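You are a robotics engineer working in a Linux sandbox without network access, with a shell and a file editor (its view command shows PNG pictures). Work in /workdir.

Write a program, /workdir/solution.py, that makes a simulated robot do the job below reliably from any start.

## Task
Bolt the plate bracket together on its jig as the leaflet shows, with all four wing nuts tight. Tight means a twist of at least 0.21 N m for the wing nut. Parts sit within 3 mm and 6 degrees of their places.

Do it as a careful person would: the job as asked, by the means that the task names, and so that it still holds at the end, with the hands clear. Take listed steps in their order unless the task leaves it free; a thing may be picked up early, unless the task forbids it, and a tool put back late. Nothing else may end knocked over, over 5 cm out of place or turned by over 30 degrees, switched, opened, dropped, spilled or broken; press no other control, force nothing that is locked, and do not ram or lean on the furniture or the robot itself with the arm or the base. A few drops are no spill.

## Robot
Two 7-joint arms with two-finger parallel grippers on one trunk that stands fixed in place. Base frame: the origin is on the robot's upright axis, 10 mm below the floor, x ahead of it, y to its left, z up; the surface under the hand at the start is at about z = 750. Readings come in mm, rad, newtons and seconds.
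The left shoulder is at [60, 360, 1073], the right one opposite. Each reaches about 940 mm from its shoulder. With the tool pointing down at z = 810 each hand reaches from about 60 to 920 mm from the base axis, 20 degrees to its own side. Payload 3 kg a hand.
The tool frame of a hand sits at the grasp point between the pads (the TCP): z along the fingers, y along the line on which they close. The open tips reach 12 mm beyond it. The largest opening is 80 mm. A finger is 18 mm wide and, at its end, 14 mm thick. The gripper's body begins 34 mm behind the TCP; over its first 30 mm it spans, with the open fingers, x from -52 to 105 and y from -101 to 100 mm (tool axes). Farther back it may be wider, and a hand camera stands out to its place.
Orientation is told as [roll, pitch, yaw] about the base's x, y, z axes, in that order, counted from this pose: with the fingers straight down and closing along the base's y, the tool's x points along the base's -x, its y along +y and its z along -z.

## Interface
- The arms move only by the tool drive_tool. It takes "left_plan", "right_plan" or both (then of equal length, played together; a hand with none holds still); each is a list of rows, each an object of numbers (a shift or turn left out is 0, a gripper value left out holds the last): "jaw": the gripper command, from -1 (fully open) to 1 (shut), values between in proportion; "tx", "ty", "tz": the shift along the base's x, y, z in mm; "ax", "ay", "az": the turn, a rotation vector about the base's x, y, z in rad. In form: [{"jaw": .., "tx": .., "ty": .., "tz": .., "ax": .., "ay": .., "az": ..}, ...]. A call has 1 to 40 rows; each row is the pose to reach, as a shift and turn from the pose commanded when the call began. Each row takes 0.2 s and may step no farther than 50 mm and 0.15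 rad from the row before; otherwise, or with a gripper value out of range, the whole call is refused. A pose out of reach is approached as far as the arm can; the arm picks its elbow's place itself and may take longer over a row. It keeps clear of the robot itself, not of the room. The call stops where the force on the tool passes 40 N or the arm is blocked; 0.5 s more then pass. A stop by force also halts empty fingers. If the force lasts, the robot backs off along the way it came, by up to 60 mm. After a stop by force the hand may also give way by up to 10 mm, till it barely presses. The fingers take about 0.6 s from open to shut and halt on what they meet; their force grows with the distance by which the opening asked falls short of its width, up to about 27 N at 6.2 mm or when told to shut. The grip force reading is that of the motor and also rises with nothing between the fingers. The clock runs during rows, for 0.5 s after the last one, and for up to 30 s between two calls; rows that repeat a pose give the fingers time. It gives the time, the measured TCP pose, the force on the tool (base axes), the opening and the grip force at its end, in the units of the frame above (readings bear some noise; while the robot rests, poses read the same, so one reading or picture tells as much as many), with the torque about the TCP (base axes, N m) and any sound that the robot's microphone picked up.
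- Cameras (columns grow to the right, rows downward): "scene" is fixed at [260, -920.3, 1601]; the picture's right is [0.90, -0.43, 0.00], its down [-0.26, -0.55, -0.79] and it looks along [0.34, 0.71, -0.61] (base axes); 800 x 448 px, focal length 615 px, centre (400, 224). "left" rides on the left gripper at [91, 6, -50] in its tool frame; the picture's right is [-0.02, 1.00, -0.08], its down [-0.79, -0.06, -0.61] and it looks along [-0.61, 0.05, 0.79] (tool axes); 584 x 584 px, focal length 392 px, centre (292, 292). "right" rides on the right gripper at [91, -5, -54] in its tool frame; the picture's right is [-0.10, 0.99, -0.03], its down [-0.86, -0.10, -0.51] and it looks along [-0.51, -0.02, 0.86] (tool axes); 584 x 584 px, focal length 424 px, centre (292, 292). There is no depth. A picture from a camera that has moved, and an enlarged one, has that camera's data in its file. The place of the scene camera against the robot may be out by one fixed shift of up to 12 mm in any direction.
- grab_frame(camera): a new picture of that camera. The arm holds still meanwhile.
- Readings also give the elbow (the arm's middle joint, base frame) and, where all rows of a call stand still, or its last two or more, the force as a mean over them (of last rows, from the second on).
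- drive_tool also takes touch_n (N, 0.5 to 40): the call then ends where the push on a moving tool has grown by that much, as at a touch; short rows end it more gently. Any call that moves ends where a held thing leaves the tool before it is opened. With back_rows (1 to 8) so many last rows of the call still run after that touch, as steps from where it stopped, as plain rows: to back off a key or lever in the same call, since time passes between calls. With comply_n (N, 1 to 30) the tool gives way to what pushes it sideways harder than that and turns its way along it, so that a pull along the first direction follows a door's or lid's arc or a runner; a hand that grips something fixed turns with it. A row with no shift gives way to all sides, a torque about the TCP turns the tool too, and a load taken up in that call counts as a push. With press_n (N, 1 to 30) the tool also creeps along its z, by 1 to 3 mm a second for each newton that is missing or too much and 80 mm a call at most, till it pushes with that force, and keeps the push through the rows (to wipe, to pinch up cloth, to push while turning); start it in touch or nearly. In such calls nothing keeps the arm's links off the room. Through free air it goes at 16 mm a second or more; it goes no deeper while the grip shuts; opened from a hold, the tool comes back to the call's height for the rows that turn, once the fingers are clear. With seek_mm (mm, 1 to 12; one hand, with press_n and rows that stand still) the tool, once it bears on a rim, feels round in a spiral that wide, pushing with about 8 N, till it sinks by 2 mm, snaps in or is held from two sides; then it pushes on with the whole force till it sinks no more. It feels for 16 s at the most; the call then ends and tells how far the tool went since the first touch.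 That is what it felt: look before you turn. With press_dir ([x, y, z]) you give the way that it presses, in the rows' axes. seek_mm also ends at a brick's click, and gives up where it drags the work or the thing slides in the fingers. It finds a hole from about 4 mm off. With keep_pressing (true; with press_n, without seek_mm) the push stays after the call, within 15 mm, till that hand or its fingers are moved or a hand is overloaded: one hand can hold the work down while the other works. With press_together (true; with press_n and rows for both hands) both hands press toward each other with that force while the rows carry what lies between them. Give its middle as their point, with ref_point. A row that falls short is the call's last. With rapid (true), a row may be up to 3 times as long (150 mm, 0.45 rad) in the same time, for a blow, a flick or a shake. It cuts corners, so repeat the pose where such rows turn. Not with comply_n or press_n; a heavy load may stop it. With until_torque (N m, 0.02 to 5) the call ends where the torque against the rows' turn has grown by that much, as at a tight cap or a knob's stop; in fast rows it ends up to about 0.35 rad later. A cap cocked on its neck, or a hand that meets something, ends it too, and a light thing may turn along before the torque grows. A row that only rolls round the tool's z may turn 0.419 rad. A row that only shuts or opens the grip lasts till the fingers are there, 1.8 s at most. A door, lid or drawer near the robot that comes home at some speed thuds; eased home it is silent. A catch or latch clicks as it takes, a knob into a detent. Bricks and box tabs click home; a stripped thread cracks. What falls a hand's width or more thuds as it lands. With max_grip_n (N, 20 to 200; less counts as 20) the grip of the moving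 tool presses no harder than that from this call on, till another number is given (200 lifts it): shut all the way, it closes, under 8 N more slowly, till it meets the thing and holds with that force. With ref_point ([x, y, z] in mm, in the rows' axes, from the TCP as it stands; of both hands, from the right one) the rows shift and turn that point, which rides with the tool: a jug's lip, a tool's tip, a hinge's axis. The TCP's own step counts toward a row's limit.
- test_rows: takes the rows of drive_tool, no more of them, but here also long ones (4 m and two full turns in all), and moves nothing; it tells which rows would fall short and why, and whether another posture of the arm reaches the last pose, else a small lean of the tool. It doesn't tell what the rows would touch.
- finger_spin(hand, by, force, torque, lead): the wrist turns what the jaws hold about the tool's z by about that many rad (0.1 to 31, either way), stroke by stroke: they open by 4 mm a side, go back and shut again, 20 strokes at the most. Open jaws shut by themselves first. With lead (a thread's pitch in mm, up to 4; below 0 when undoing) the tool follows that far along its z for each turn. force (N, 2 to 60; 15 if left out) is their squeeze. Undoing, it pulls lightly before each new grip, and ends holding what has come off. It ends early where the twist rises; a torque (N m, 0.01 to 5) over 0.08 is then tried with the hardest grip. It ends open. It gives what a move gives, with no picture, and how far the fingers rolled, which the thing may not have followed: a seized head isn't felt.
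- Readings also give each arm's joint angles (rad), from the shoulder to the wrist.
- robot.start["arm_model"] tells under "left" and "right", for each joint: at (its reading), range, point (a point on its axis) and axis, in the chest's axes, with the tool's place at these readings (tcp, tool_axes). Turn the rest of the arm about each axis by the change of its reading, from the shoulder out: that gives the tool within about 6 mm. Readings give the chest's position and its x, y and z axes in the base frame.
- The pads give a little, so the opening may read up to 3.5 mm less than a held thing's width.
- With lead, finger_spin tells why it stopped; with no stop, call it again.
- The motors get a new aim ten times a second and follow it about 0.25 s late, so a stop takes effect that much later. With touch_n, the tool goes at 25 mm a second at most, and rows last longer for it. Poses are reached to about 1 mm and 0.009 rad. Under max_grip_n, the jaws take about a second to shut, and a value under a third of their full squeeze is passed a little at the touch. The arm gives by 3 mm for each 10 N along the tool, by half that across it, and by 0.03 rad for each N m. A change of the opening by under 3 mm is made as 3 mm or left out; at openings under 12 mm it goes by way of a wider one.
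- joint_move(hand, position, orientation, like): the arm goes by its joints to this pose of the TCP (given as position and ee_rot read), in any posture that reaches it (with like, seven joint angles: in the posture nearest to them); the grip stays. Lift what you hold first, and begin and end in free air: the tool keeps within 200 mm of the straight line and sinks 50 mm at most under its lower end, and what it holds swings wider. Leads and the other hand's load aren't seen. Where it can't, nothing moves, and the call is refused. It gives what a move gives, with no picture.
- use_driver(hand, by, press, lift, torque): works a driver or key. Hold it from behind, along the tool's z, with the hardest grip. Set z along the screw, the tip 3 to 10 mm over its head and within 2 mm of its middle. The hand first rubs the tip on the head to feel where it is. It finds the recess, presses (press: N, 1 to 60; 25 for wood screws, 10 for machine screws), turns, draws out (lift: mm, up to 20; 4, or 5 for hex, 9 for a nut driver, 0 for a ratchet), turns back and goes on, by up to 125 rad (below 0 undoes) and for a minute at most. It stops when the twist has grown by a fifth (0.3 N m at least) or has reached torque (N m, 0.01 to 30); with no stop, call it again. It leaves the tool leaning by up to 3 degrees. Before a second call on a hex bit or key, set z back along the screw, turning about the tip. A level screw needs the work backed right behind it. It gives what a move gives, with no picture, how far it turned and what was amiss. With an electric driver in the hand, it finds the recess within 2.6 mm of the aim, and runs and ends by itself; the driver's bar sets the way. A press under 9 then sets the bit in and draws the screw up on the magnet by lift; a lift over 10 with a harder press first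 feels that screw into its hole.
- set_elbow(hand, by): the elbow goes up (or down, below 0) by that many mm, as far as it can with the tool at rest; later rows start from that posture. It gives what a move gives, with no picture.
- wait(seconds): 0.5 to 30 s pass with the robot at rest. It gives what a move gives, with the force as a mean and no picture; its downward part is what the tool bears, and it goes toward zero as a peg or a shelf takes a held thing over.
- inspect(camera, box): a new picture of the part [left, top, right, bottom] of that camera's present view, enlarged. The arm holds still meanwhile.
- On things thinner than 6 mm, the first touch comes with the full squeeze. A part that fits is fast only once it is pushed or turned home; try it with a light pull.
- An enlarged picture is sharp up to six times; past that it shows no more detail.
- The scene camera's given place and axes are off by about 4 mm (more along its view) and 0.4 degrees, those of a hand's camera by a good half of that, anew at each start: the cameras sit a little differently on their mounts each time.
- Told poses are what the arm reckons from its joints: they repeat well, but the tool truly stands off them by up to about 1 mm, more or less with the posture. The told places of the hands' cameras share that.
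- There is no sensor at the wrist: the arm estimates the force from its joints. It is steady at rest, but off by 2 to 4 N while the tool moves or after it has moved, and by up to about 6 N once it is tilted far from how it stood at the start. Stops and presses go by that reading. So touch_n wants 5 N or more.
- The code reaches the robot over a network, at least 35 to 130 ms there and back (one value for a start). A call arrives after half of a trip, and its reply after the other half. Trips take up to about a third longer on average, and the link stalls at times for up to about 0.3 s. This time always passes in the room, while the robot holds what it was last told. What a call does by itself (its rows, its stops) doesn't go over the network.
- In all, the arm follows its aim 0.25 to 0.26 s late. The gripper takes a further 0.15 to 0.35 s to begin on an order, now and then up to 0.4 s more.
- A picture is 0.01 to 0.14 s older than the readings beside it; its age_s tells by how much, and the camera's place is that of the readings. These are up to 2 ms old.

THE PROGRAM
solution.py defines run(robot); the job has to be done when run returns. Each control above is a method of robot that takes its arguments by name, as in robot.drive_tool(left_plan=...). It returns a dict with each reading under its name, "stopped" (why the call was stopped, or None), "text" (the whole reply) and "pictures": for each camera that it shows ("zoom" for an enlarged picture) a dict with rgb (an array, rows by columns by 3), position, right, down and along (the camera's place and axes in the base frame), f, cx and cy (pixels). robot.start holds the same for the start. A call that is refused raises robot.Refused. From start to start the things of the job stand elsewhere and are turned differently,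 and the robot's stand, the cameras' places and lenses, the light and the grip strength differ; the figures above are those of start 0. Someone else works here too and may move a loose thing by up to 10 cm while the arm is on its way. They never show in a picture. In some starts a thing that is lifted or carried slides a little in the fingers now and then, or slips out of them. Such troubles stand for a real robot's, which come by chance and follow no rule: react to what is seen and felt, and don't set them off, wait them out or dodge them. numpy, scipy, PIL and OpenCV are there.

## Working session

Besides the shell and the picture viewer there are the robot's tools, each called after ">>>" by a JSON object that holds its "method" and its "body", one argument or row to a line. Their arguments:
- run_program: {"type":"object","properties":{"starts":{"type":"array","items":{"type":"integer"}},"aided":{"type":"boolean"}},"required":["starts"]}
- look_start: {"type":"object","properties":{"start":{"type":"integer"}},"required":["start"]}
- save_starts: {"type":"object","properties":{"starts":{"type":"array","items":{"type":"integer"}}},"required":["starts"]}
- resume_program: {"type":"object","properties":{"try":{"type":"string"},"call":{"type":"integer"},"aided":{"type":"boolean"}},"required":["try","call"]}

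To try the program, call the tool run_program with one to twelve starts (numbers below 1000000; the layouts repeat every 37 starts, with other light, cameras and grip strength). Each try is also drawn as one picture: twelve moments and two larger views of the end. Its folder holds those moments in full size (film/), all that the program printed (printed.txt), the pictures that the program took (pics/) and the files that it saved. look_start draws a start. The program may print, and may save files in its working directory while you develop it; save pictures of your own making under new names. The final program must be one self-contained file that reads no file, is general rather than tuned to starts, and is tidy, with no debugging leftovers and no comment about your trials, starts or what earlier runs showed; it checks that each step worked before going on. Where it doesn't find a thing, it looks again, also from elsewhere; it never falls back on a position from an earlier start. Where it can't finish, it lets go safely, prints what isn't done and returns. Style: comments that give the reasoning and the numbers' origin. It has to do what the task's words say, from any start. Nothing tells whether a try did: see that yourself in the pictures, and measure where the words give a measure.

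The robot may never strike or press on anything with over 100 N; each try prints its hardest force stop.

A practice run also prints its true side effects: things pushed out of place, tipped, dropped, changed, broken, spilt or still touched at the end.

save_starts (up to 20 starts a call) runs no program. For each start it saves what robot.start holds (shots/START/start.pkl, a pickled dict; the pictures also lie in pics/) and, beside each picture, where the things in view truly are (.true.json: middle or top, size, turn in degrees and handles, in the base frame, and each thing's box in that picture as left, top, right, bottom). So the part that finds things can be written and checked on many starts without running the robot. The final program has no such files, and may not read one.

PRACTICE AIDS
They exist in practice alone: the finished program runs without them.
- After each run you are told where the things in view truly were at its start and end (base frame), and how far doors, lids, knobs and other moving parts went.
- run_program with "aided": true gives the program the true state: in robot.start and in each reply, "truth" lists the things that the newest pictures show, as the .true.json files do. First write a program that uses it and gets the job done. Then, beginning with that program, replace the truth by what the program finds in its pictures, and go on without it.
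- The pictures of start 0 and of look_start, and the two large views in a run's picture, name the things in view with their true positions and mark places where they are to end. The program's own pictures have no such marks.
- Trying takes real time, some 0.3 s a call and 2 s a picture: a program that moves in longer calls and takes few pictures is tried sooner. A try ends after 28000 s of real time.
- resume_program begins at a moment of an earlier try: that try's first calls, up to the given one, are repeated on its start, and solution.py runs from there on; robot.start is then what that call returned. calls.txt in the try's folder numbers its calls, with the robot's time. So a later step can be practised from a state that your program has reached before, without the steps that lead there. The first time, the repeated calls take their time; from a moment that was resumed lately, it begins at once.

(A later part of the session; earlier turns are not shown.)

View /workdir/tmp/m.jpg

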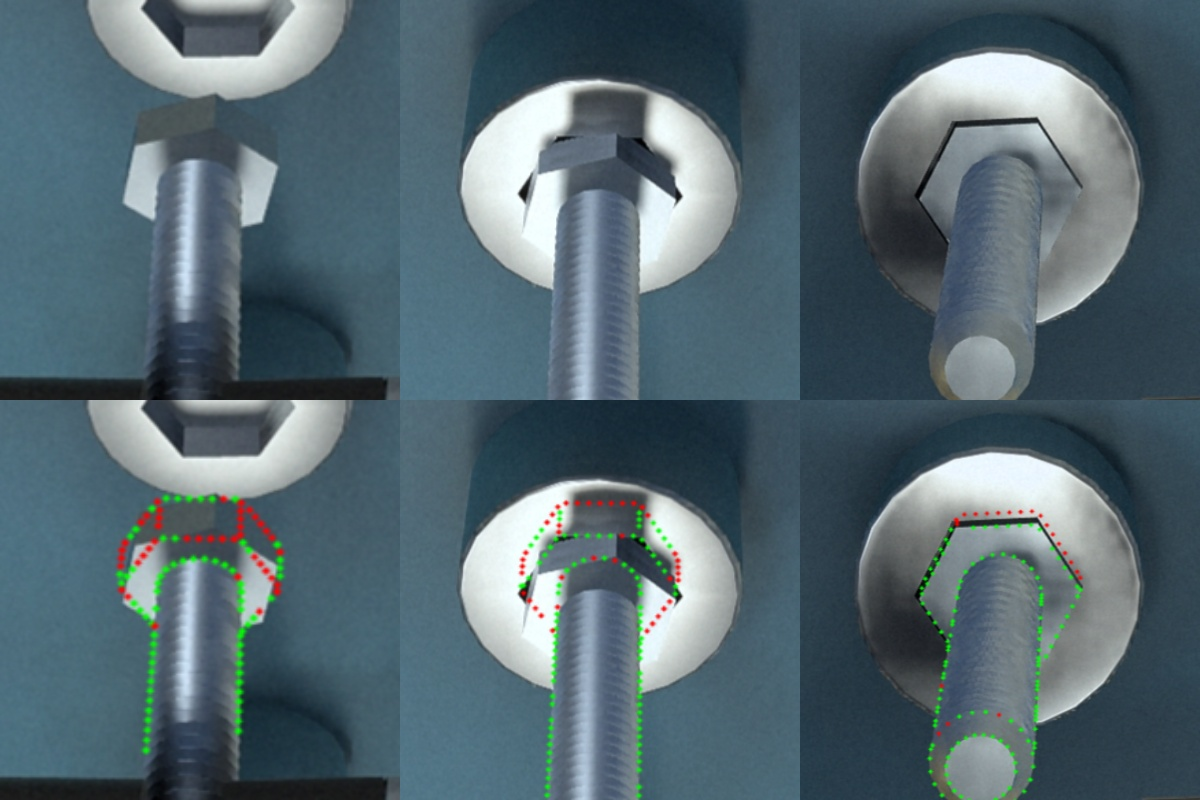

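```bash
cd /workdir && cat src/i_job.py src/j_run.py && ls src
```

```text
# ---------------------------------------------------------------------------
# Handling the parts.
# ---------------------------------------------------------------------------

TOUCH = 8.0  # N; the force estimate drifts by up to 4 N in a move
SAG = 3.5  # a touch may come so early: stretched out, an arm hangs about 2 mm lower than it reckons
STRADDLE = 14.0  # an opening just wider than a nut's hub
BACKLASH = 26 * DEG  # fingers that straddle the wings turn so far before their edges meet them
TWIST = 0.45  # N m; the task asks for 0.21, and the estimate is off by up to 0.2


def seated(kind, pose, seat):
    """Whether a part is on its seat. A nut may be anywhere on its bolt's end, and is given the benefit
    of the doubt: beside the bolt it would be 9.5 mm off, and taken up again it would lift the bracket."""
    off = inverse(seat) @ pose
    aside, above, lean = (6, 7, 12) if kind is NUT else (2.5, 2, 2) if kind in SHEETS else (3.5, 2, 5)
    return (np.linalg.norm(off[:2, 3]) < aside and -2 < off[2, 3] < above and abs(off[2, 2]) > np.cos(lean * DEG)
            and (kind not in SHEETS or abs(off[1, 0]) < 2 * DEG))


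class Fitter(Lookout):
    def lower(self, arm, pose, guarded=14.0):
        """Go down to a pose, feeling for a touch on the last part. Gives by how much it fell short."""
        above = shift(0, 0, guarded) @ pose
        if arm.aim[2, 3] > above[2, 3] + 1 and (stopped := arm.drive([above], stride=25, rest=1)):
            raise Setback(f"the {arm.side} arm was stopped on its way down: {stopped}")
        # The force estimate may jump by itself; only a real touch comes again at the same height.
        height = np.inf
        while arm.pose[2, 3] < height - 1 and arm.pose[2, 3] > pose[2, 3] + 0.7:
            height = arm.pose[2, 3]
            if not arm.drive([pose], stride=3.5, rest=1, touch_n=TOUCH) or self.lost(arm):
                break
        return arm.pose[2, 3] - pose[2, 3]

    def rise(self, arm):
        """Straight up, slowly while the fingers are beside other things."""
        top = self.aloft(arm, arm.aim)
        steps = [shift(0, 0, lift) @ arm.aim for lift in (3, 9, 20) if arm.aim[2, 3] + lift < top[2, 3]]
        if stopped := arm.drive(steps + [top], stride=25, rest=1):
            raise Setback(f"the {arm.side} arm was stopped on its way up: {stopped}")
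        if np.abs(arm.error(top) / AIM_STEP).max() > 1.7:  # a search for a hole leaves the commanded pose elsewhere
            arm.aim = arm.pose

    @staticmethod
    def lost(arm):
        return arm.load and arm.width < arm.grip.width - 4.5  # the pads give by up to 3.5 mm

    def check_place(self, arm, part):
        """Someone may have moved the part while the arm was on its way."""
        view = self.close_up(arm, apply(part.pose, part.shape.corners), 10)
        pose, support = fit([view], part.shape, part.pose, (1, 1, 1, 0.02, 0.02, 0.02), 1.5)
        moved = np.linalg.norm(apply(pose, part.shape.middle) - part.middle)
        if support < HINTED or moved > 2 + part.shape.radius / 60:
            raise Setback(f"the {part.kind.name} isn't as it was seen")

    def pick(self, part, grip):
        arm, name = grip.arm, part.kind.name
        part.failed_grips.append(grip.tool)  # so that a second try is made another way
        self.travel(arm, grip.tool, grip.opening)
        self.check_place(arm, part)
        if self.lower(arm, grip.tool) > SAG:
            raise Setback(f"the fingers met something on their way to the {name}")
        arm.set_opening(0)
        hold = inverse(arm.pose) @ part.pose
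        hold[1, 3] = (inverse(grip.tool) @ part.pose)[1, 3]  # the fingers have centred it
        least, most = grip.width - 4, grip.width + 1.5
        if part.kind is NUT and grip.width < 20:  # taken by one wing, it may swivel till the pads span about 10 mm
            least = 6
        if part.kind in SHEETS and grip.width < 20:  # taken by its faces, it slants between the pads till it is lifted
            most = 18
            hold = about((0, 0, 5), aligning(hold[:3, 2], (0, np.sign(hold[1, 2]), 0))) @ hold
        # No part weighs 6 N: what pulls harder than that is fast on the board.
        if (not least < arm.width < most
                or arm.drive([shift(0, 0, 6) @ arm.aim], stride=3, rest=1) or arm.force[2] < -6):
            arm.set_opening(grip.opening)
            raise Setback(f"the fingers didn't take the {name} as planned")
        arm.load, arm.grip, arm.hold = part, grip._replace(width=min(grip.width, arm.width + 2)), hold
        arm.skyline = self.bench.skyline(part)
        self.rise(arm)

    def nudge(self, part, arm, tool, way, press):
        """Push or drag a part with the shut fingers. Where it ends up is looked for afresh."""
        self.travel(arm, tool, 0)
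        if self.lower(arm, tool) > SAG:
            raise Setback(f"the fingers met something on their way to the {part.kind.name}")
        feel = {"press_n": press, "press_dir": [0, 0, -1]} if press else {"touch_n": TOUCH}
        arm.drive([tool] * 3 + [shift(way) @ tool], stride=4, **feel)
        arm.aim = arm.pose
        part.pose = shift((arm.pose - tool)[:3, 3]) @ part.pose
        self.bench.strike(part)
        arm.drive([shift(2 * UP - 3 * unit(way) * (not press)) @ arm.aim], rest=1)
        self.rise(arm)

    def check_hold(self, arm, also=()):
        """See how the part sits in the fingers. Gives the picture and how far (mm) it has slid."""
        part = arm.load
        if self.lost(arm):
            raise Setback(f"the {part.kind.name} has slipped")
        view = arm.look(np.vstack([apply(arm.pose @ arm.hold, part.shape.corners), *also]), 7)
        # In the tool's frame: the pads leave a part free to slide along them and to swing between them.
        inner = view.seen_from(arm.pose)
        hold, support = fit([inner], part.shape, arm.hold, (0.4, 0.4, 0.5, 0.02, 0.03, 0.1), 1.2)
        if support < 0.65:
            guesses = [about((0, 0, 6), turn(0, angle, 0)) @ arm.hold for angle in np.linspace(-0.4, 0.4, 17)]
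            other = search([inner], part.shape, guesses, grid(8, 0.7, (0, 2)), (2, 0.4, 2, 0.05, 0.1, 0.2), 0.7, 8)
            if other[1] > support + 0.08:
                hold, support = other
        if support < HINTED:
            raise Setback(f"the {part.kind.name} isn't seen in the fingers")
        slid = np.linalg.norm((hold - arm.hold)[:3, 3]) + 20 * np.linalg.norm((hold - arm.hold)[:3, 2])
        arm.hold = hold
        return view, slid

    def let_go(self, arm):
        arm.load.pose = arm.pose @ arm.hold
        arm.set_opening(max(16, arm.grip.width + 2 * PLAY))
        arm.load = None
        self.rise(arm)

    def set_down(self, planner, arm, use):
        """Set the held part down at a free place, and see how it comes to rest."""
        part, guarded = arm.load, 14
        if part.kind in SHEETS:  # taken by one end it may hang down, and must be lifted higher
            with contextlib.suppress(Setback):
                self.check_hold(arm)
        for step in range(2):  # plan again once it is known how the part sits in the fingers
            tool = planner.release(arm.grip, arm.hold, use)[1]
            if tool is None and use == STAND:
                return self.set_down(planner, arm, SHIFT)
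            tool = arm.grip.tool if tool is None else tool
            if step == 0 or np.abs(arm.error(self.aloft(arm, tool)) / AIM_STEP).max() > 5:
                self.travel(arm, tool)
            if step == 0:
                try:
                    self.check_hold(arm)
                except Setback:  # however it hangs there, the touch tells when it is down
                    guarded = 45
        self.lower(arm, tool, guarded)
        self.let_go(arm)
        part.staged, part.failed_grips = True, []
        if part.kind not in SHEETS:
            seen = self.bench.identify(arm.look(part.middle, 40), part.middle, [part.kind])
            if not seen:
                self.bench.strike(part)
                raise Setback(f"the {part.kind.name} isn't where it was let go")
            self.bench.settle(part, seen.pose)
            part.eye = seen.eye

    def seat_for(self, arm, seat):
        """A seat's pose as this arm reckons it: on a socket, or on the line through all four."""
        y, z = seat[1:3, 3]
        if y in arm.stations:
            return arm.stations[y] @ shift(0, 0, z)
        stations = max((other.stations for other in (arm, *self.arms)), key=len)
        slope, middle = np.polyfit(list(stations), [pose[:3, 3] for pose in stations.values()], 1)
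        return shift(middle) @ turn(0, 0, heading(slope) - np.pi / 2) @ seat

    def line_up(self, planner, arm):
        """Bring the part 2.5 mm over the socket or the bolts. Gives how far it then has to go down."""
        kind = arm.load.kind
        tool = planner.release(arm.grip, arm.hold, FIT)[1]
        if tool is None:
            raise Setback(f"the {kind.name} can't be fitted as it is held")
        seat = self.seat_for(arm, planner.seat)
        planned = inverse(self.bench.board @ planner.seat) @ tool @ arm.hold
        entry = (SOCKET_TOP if kind is BOLT else SOCKET_FLOOR + BOLT_LENGTH) - planner.seat[2, 3] - planned[2, 3]
        self.travel(arm, tool)
        if kind is BOLT and (stopped := arm.drive([shift(0, 0, entry + 14) @ tool], stride=25, rest=2)):
            raise Setback(f"the {arm.side} arm was stopped over the socket: {stopped}")
        if kind in SHEETS:
            self.check_hold(arm)
        else:
            # In one picture of both, the camera's errors cancel.
            shape = {BOLT: SOCKET, NUT: BOLT_IN_WASHER}.get(kind, BOLT_TIP)
            guess = seat @ shift(0, 0, (0 if kind is BOLT else SOCKET_FLOOR) - planner.seat[2, 3])
            view, slid = self.check_hold(arm, [apply(guess, shape.corners)])
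            if slid > 2.5:  # one picture can't tell well how far it slid along the line of sight
                raise Setback(f"the {kind.name} has slid in the fingers")
            view.screens.append((kind.shape, arm.pose @ arm.hold))
            pose, support = search([view], shape, [guess], grid(2, 0.4), (0.7, 0.7, 0.3, 1e-3, 1e-3, 1e-3), 0.5)
            if support < FAINT:
                self.bench.last_loss, self.bench.searched = guess[:3, 3], False
                raise Setback(f"something covers the {kind.name}'s seat")
            seat = shift(pose[:3, 3] - guess[:3, 3]) @ seat
        tool = within_reach(arm, seat @ planned @ inverse(arm.hold))[1]
        tool[:3, 3] += (seat @ planned)[:3, 3] - (tool @ arm.hold)[:3, 3]
        if not np.isfinite(arm.strain(tool) + crowding(planner.relief, tool, tool[None, :3, 3])):
            raise Setback(f"the {kind.name} can't be fitted as it is held")
        if stopped := arm.settle_at(shift(0, 0, entry + 2.5) @ tool):
            raise Setback(f"the {arm.side} arm was stopped over the jig: {stopped}")
        return entry + 2.5

    def insert(self, arm, way):
        """Lower the lined-up part by that many mm, feeling for the hole if it bears on a rim."""
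        kind, goal = arm.load.kind, shift(0, 0, -way) @ arm.aim
        # A bolt's head on the socket's rim yields only a few newtons before it is at depth: aim lower.
        deeper = shift(0, 0, -1.5 if kind is BOLT else 0)
        for seek in (False, True):
            if not seek or arm.drive([arm.aim], rest=2, press_n=6, seek_mm=2.5):
                self.lower(arm, deeper @ placed(arm.aim, np.r_[arm.aim[:2, 3], goal[2, 3]]), way + 10)
            # What is 4 mm down its bolts slides the rest of the way by itself.
            if self.lost(arm) or arm.pose[2, 3] - goal[2, 3] < max(1.5, way - 6.5):
                if seek and kind is BOLT:  # the search goes on a little after the head is in, and cocks the bolt
                    arm.aim = arm.pose
                    arm.drive([goal], stride=2, rest=1)
                return self.let_go(arm)
        raise Setback(f"the {kind.name} didn't go down onto its seat")

    def start_nut(self, arm, seat):
        """Press the lined-up nut onto its bolt and turn it as far as the wrist goes, then spin
        it down to a turn or two short of its seat. A nut that clamps the light bracket before
        the others are on would let the hand tip it off their bolts."""
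        nut = arm.load
        arm.drive([shift(0, 0, -4) @ arm.aim], stride=1, rest=1)  # 0.7 mm of lead-in; the rest gives 2.5 N
        angle = np.ptp(arm.roll_range) - 1.4
        arm.spin(angle, PITCH * angle / (2 * np.pi), 0.3)
        self.let_go(arm)
        nut.pose = placed(nut.pose, apply(seat, (0, 0, 4.9)))
        for _ in range(7):
            if self.stroke(arm, nut, seat, 0.4):
                break

    def stroke(self, arm, nut, seat, step):
        """Turn a nut on by half a turn, in rows of that many rad. Open fingers push against
        its wings: pinched by their tips, it would slip at 0.2 N m. Gives whether it is tight."""
        def over_wings(roll):
            middle = np.r_[seat[:2, 3], max(nut.pose[2, 3], seat[2, 3]) + NUT.height + 3]
            tool = within_reach(arm, arm.posed(middle + FINGERTIP * UP, roll=roll))[1]
            tool = placed(tool, middle) @ shift(0, 0, -FINGERTIP)
            return tool @ turn(0, 0, wrap(heading(tool[:3, 0]) - heading(nut.pose[:3, 0]), np.pi))

        tool = over_wings(arm.wound_back + 0.2 - np.pi / 2)
        if np.linalg.norm((tool - arm.aim)[:2, 3]) > 3:
            self.travel(arm, tool, STRADDLE)
        arm.spin(arm.roll - arm.attitude(tool)[1], opening=STRADDLE)
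        view = arm.look(apply(nut.pose, NUT.shape.corners), 10)
        guesses = [placed(yaw @ half, nut.pose[:3, 3]) for yaw in YAWS[:12] for half in (np.eye(4), turn(0, 0, 0.13))]
        pose, support = search([view], NUT.shape, guesses, grid(3, 0.6), (1, 1, 0.5, 0.02, 0.02, 0.1), 0.6)
        if support < HINTED:
            raise Setback("the wing nut isn't seen on its bolt")
        nut.pose = placed(turn(0, 0, heading(pose[:3, 0])), nut.pose[:3, 3])
        tool = over_wings(min(arm.attitude(tool)[1], arm.roll_range[1] - 0.35 - np.pi / 2))
        if stopped := arm.settle_at(shift(0, 0, -9.5) @ tool, [tool, shift(0, 0, -4) @ tool]):  # 2 mm short of the hub
            raise Setback(f"the {arm.side} arm was stopped beside a wing nut: {stopped}")
        before = arm.roll
        tight = self.wrench(arm, max(before - np.pi - BACKLASH, arm.roll_range[0] + 0.4), step)
        turned = max(0, before - arm.roll - BACKLASH)
        nut.pose = shift(0, 0, -PITCH * turned / (2 * np.pi)) @ nut.pose @ turn(0, 0, -turned)
        eased = arm.aim @ turn(0, 0, -0.27)
        if arm.drive([eased, shift(0, 0, 10) @ eased], STRADDLE + 6, stride=5):  # the call ends as the wings come free
            arm.drive([shift(0, 0, 10) @ eased], STRADDLE + 6, stride=5)
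        return tight

    @staticmethod
    def wrench(arm, end, step):
        """Roll on to an end, or till the nut bears the twist with the arm at rest. The twist grows
        by only 0.004 N m a degree, and it dips as the jaws give and close again: so go on in steps."""
        arm.idle_torques.append(arm.torque[2])
        arm.spin(arm.roll - end, 0, step, until_torque=TWIST)
        while not (tight := arm.torque[2] - np.mean(arm.idle_torques) > TWIST) and arm.roll > end + 0.05:
            before = arm.roll
            if (stopped := arm.spin(0.1)) and arm.roll > before - 0.01:
                raise Setback(f"the {arm.side} arm was stopped turning a wing nut: {stopped}")
        return tight

    def fit(self, planner, arm):
        """Fit the held part. If one picture doesn't show it on its seat, it stays among the loose ones."""
        part, seat = arm.load, self.seat_for(arm, planner.seat)
        way = self.line_up(planner, arm)
        part.staged = True
        if part.kind is NUT:
            return self.start_nut(arm, seat)
        self.insert(arm, way)
        part.pose = seat @ turn(0, 0, heading((inverse(seat) @ part.pose)[:3, 0]))
        view = self.close_up(arm, apply(part.pose, part.shape.corners), 10)
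        pose, support = fit([view], part.shape, part.pose, (0.5, 0.5, 3, 0.05, 0.05, 0.05), 3)
        if support > SEEN and seated(part.kind, pose, seat):
            self.note_fitted(part, planner.seat)

    def note_fitted(self, part, seat):
        part.seat = seat
        self.bench.loose.remove(part)
        self.bench.fitted.append(part)


# ---------------------------------------------------------------------------
# The job.
# ---------------------------------------------------------------------------

def steps():
    """The leaflet's steps: each part's kind and its seat in the board's frame."""
    for y in STATIONS:
        yield BOLT, shift(0, y, SOCKET_FLOOR)
    z = SOCKET_TOP
    for kind in (PLATE, LINER, SPACER, PLATE, WASHER, NUT):
        for y in (0,) if kind in SHEETS else STATIONS:
            yield kind, shift(0, y, z)
        z += kind.height


class Job(Fitter):
    def __init__(self, robot):
        super().__init__(robot)
        self.troubles = (Setback, robot.Refused)
        self.tight = []
        self.touched = []  # parts that may have been pushed
        self.knocked = False  # the stack may have been, since it was last seen level
        self.nudges = 0  # since the last good grip; each goes farther than the one before

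    def open_steps(self):
        return [(kind, seat) for kind, seat in steps()
                if not any(np.array_equal(part.seat, seat) for part in self.bench.fitted)]

    def arm_at(self, seat):
        """The nearest arm that has measured a seat."""
        arms = [arm for arm in self.arms if seat[1, 3] in arm.stations or len(arm.stations) == len(STATIONS)]
        return min(arms, key=lambda arm: np.linalg.norm(apply(self.bench.board, seat[:3, 3]) - arm.shoulder))

    def plan(self, part, arms, others=None):
        """A planner for a part and its best move: a part that isn't wanted now is only shifted."""
        kind, seat = self.open_steps()[0]
        planner = Planner(self.bench, self.arms, part, seat, others)
        return planner, planner.move(arms, (FIT, STAND, SHIFT) if part.kind is kind else (SHIFT,))

    def candidates(self, kind):
        """Groups of parts that may be moved next, the most urgent first: what has fallen
        onto the jig, the parts of the wanted kind, and what keeps the fingers from those."""
        loose = self.bench.loose
        wanted = [part for part in loose if part.kind is kind]
        yield [part for part in loose if self.bench.on_jig(part) and part.kind in SHEETS]
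        yield [part for part in loose if self.bench.on_jig(part)]
        yield [part for part in wanted if part.staged]
        yield wanted
        for part in wanted:
            if self.plan(part, self.arms, self.bench.fitted)[1].grip:
                yield from ([other] for other in self.bench.beside(part, 50))

    def choose(self, kind, seat):
        """The part to look at closely and move next, and the arm for that."""
        for parts in self.candidates(kind):
            parts = [self.bench.topmost(part) for part in parts]
            for part in parts:
                if part.kind is kind and np.linalg.norm((part.pose - self.bench.board @ seat)[:3, 3]) < 8:
                    return part, self.arm_at(seat)
            moves = [move for move in (self.plan(part, self.arms)[1] for part in parts) if move.grip]
            if moves:  # of equally easy ones, that nearest to the jig
                jig = self.bench.board[:2, 3]
                move = min(moves, key=lambda move: move.cost + np.linalg.norm(move.part.middle[:2] - jig) / 1000)
                return move.part, move.grip.arm
            for part in parts:
                if not part.stuck:  # a closer look may still show a way to move it
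                    return part, self.nearest_arm(part.middle)
        for part in [part for part in self.bench.loose if part.kind is kind]:
            self.bench.strike(part)  # so that it is looked for afresh
        raise Setback(f"no {kind.name} was found that can be taken")

    def look_for(self, kind):
        """Search for all missing parts. One of the wanted kind may also have fallen into
        place, where a survey takes its edges for those of the parts under it."""
        bench, near = self.bench, self.bench.last_loss
        self.survey(SHEETS, near)
        self.survey(SMALL_PARTS, near)
        for other, seat in self.open_steps():
            if other is kind and bench.missing([kind]):
                bench.loose.append(Part(kind, bench.board @ seat, 0))
                with contextlib.suppress(Setback):
                    self.locate(self.arm_at(seat), bench.loose[-1])
        bench.last_loss, bench.searched, bench.fruitless = near, True, bool(bench.missing(SMALL_PARTS))

    def advance(self):
        """Make one move toward the first open step: find a part, measure it, and fit it or set it down."""
        bench, (kind, seat) = self.bench, self.open_steps()[0]
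        while self.touched:
            if (part := self.touched.pop()) in bench.loose:
                with contextlib.suppress(Setback):
                    self.locate(self.nearest_arm(part.middle), part)
        if not (bench.searched and any(part.kind is kind for part in bench.loose)):
            self.look_for(kind)
        part, arm = self.choose(kind, seat)
        self.locate(arm, part)
        for other, seat in self.open_steps():  # it may have fallen into place
            if part.kind is other is kind and seated(kind, part.pose, self.seat_for(arm, seat)):
                return self.note_fitted(part, seat)
        return self.handle(part, arm)

    def handle(self, part, arm):
        planner, move = self.plan(part, [arm])
        if move.grip is None:
            planner, move = self.plan(part, self.arms)
        self.touched = self.bench.beside(part, 5) + [part]
        if (move.grip is None or len(part.failed_grips) > 2) and (nudge := planner.nudge(25 * self.nudges)):
            self.nudges, self.knocked = self.nudges + 1, True
            self.nudge(part, *nudge)
            return self.check_jig(nudge.arm)
        if move.grip is None:
            part.stuck = True
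            raise Setback(f"the {part.kind.name} can't be moved as it lies")
        if move.use == FIT and self.knocked:
            self.right_stack()
            self.knocked = False
        self.knocked |= self.bench.on_jig(part)
        self.pick(part, move.grip)
        self.touched.remove(part)
        self.nudges = 0
        if move.use == FIT:
            return self.fit(planner, move.grip.arm)
        return self.set_down(planner, move.grip.arm, move.use)

    def empty_hands(self):
        """After a setback: lift the hand clear and set down what it holds."""
        for arm in list(self.out):
            if not (part := arm.load):
                self.rise(arm)
                continue
            pose, seat = arm.pose @ arm.hold, self.open_steps()[0][1]
            *aside, above = (pose - self.bench.board @ seat)[:3, 3]
            over_seat = np.linalg.norm(aside) < 3
            if part.kind is NUT and over_seat and above < 12:  # caught in the thread, it would lift the bracket
                self.let_go(arm)
            self.rise(arm)
            if arm.load and arm.width > 1:
                self.set_down(Planner(self.bench, self.arms, part, seat), arm, SHIFT)
            elif over_seat:  # it may have fallen into place
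                part.pose, arm.load = self.bench.board @ seat, None
            else:
                part.pose, arm.load = pose, None
                self.bench.strike(part)

    def see_stack(self, arm, top):
        """The pose of the stack's topmost sheet, however far it is tipped, and its support."""
        spacers = [tuple(apply(inverse(top.seat) @ part.seat, part.shape.solids[0]))
                   for part in self.bench.fitted if part.kind is SPACER]
        shape, views = Shape(top.shape.solids + spacers, top.shape.rims, top.shape.spacing), []
        for _ in range(2):
            self.go_to_see(arm, apply(top.pose, top.shape.solids[0][1]), 200, [view.eye for view in views], top)
            views.append(self.close_up(arm, apply(top.pose, shape.corners), 20))
        guesses = [top.pose @ turn(0, angle * DEG, 0) for angle in range(-40, 41, 2)]
        return search(views, shape, guesses, grid(8, 1, (0, 1, 2)), (3, 3, 3, 0.1, 0.1, 0.03))

    def right_stack(self):
        """Till the top plate stiffens it, a knock can leave the stack tipped over in the shallow
        sockets. The shut fingers then bring its raised edge down again."""
        sheets = [part for part in self.bench.fitted if part.kind in SHEETS]
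        if not 0 < len(sheets) < 3:
            return
        top, arm = sheets[-1], self.arm_at(sheets[-1].seat)
        pose, support = self.see_stack(arm, top)
        if support < HINTED or abs(pose[2, 0]) < np.sin(12 * DEG):
            return
        edge = np.sign(pose[2, 0]) * top.shape.corners[:, 0].max(), 0, top.kind.height
        raised, level = (apply(each, edge) + FINGERTIP * UP for each in (pose, top.pose))
        tools = [within_reach(arm, placed(self.bench.board @ yaw @ DOWN, raised)) for yaw in YAWS[::12]]
        tool = min(tools, key=lambda entry: entry[0])[1]
        self.travel(arm, tool, 0)
        if self.lower(arm, tool) < SAG:
            # A little past level, since the bolts lag by their play in the holes.
            arm.drive([placed(tool, level - 1.5 * UP)], stride=2, rest=3, touch_n=TOUCH)
        raise Setback("the stack had tipped over")

    def check_stack(self):
        """See that what can be knocked off the jig is still in place: the bolts till a plate
        is on them, and the nuts. What has come off counts as lost."""
        fitted = self.bench.fitted
        self.knocked = True
        for part in [part for part in fitted if part.kind is NUT or len(fitted) <= BOLT.count]:
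            arm = self.arm_at(part.seat)
            # A plate that has fallen into place hides the bolts' heads.
            shape, yaw = (NUT.shape, 1.2) if part.kind is NUT else (BOLT_SHANK, 0.01)
            pose = self.measure(arm, shape, part.pose, (3, 3, 2, 0.05, 0.05, yaw), part)
            if pose is not None and seated(part.kind, pose, self.seat_for(arm, part.seat)):
                part.pose = pose
            else:
                self.bench.strike(part)

    def slack_nuts(self):
        return [part for part in self.bench.fitted if part.kind is NUT and part not in self.tight]

    def tighten(self):
        """Tighten the next nut, from the middle outward. From its bolt's tip that takes six turns."""
        nut = min(self.slack_nuts(), key=lambda part: abs(part.seat[1, 3]))
        arm = self.arm_at(nut.seat)
        for _ in range(16):
            if self.stroke(arm, nut, self.seat_for(arm, nut.seat), 0.3):
                self.tight.append(nut)
                return
        raise Setback("a wing nut doesn't come tight")

    def work_left(self):
        return len(self.open_steps()) + NUT.count - sum(nut in self.bench.fitted for nut in self.tight)

    def persist(self, action, tries, done=lambda: True):
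        """Repeat an action till it is done, recovering from its setbacks."""
        troubled = near_jig = False
        for _ in range(tries):
            try:
                if troubled:
                    self.empty_hands()
                    if all(arm.jig_seen is not None for arm in self.arms):
                        self.check_jig(self.nearest_arm(self.bench.board[:3, 3]))
                if near_jig:
                    self.check_stack()
                troubled = near_jig = False
                action()
                if done():
                    return
            except self.troubles as trouble:
                print(f"Trying again: {trouble}.")
                troubled = True
                places = [inverse(self.bench.board) @ arm.pose for arm in self.out]
                near_jig |= any(BRACKET.distance(place[None, :3, 3])[0] < 100 for place in places)
        raise Setback("too many tries have failed")

    def work(self):
        self.persist(self.find_bench, 3)
        for _ in range(3):
            while left := self.work_left():
                self.persist(lambda: self.advance() if self.open_steps() else self.tighten(), 20,
                             lambda: self.work_left() < left)
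            self.persist(self.check_stack, 3)
            if not self.work_left():
                return
        raise Setback("the wing nuts don't stay on")

    def withdraw(self):
        self.empty_hands()
        for arm in list(self.out):
            self.park(arm)


def run(robot):
    job = Job(robot)
    try:
        job.work()
        print("The bracket is bolted together, with all four wing nuts tight.")
    except Setback as setback:
        unfitted = collections.Counter(kind.name for kind, _ in job.open_steps())
        print(f"Not finished: {setback}. Parts still to fit: {dict(unfitted)}. Wing nuts tight: {len(job.tight)} of 4.")
    for _ in range(3):
        with contextlib.suppress(*job.troubles):
            job.withdraw()
            break
a_base.py
b_shape.py
c_kit.py
d_view.py
e_arm.py
f_bench.py
g_plan.py
h_look.py
i_job.py
j_run.py
```

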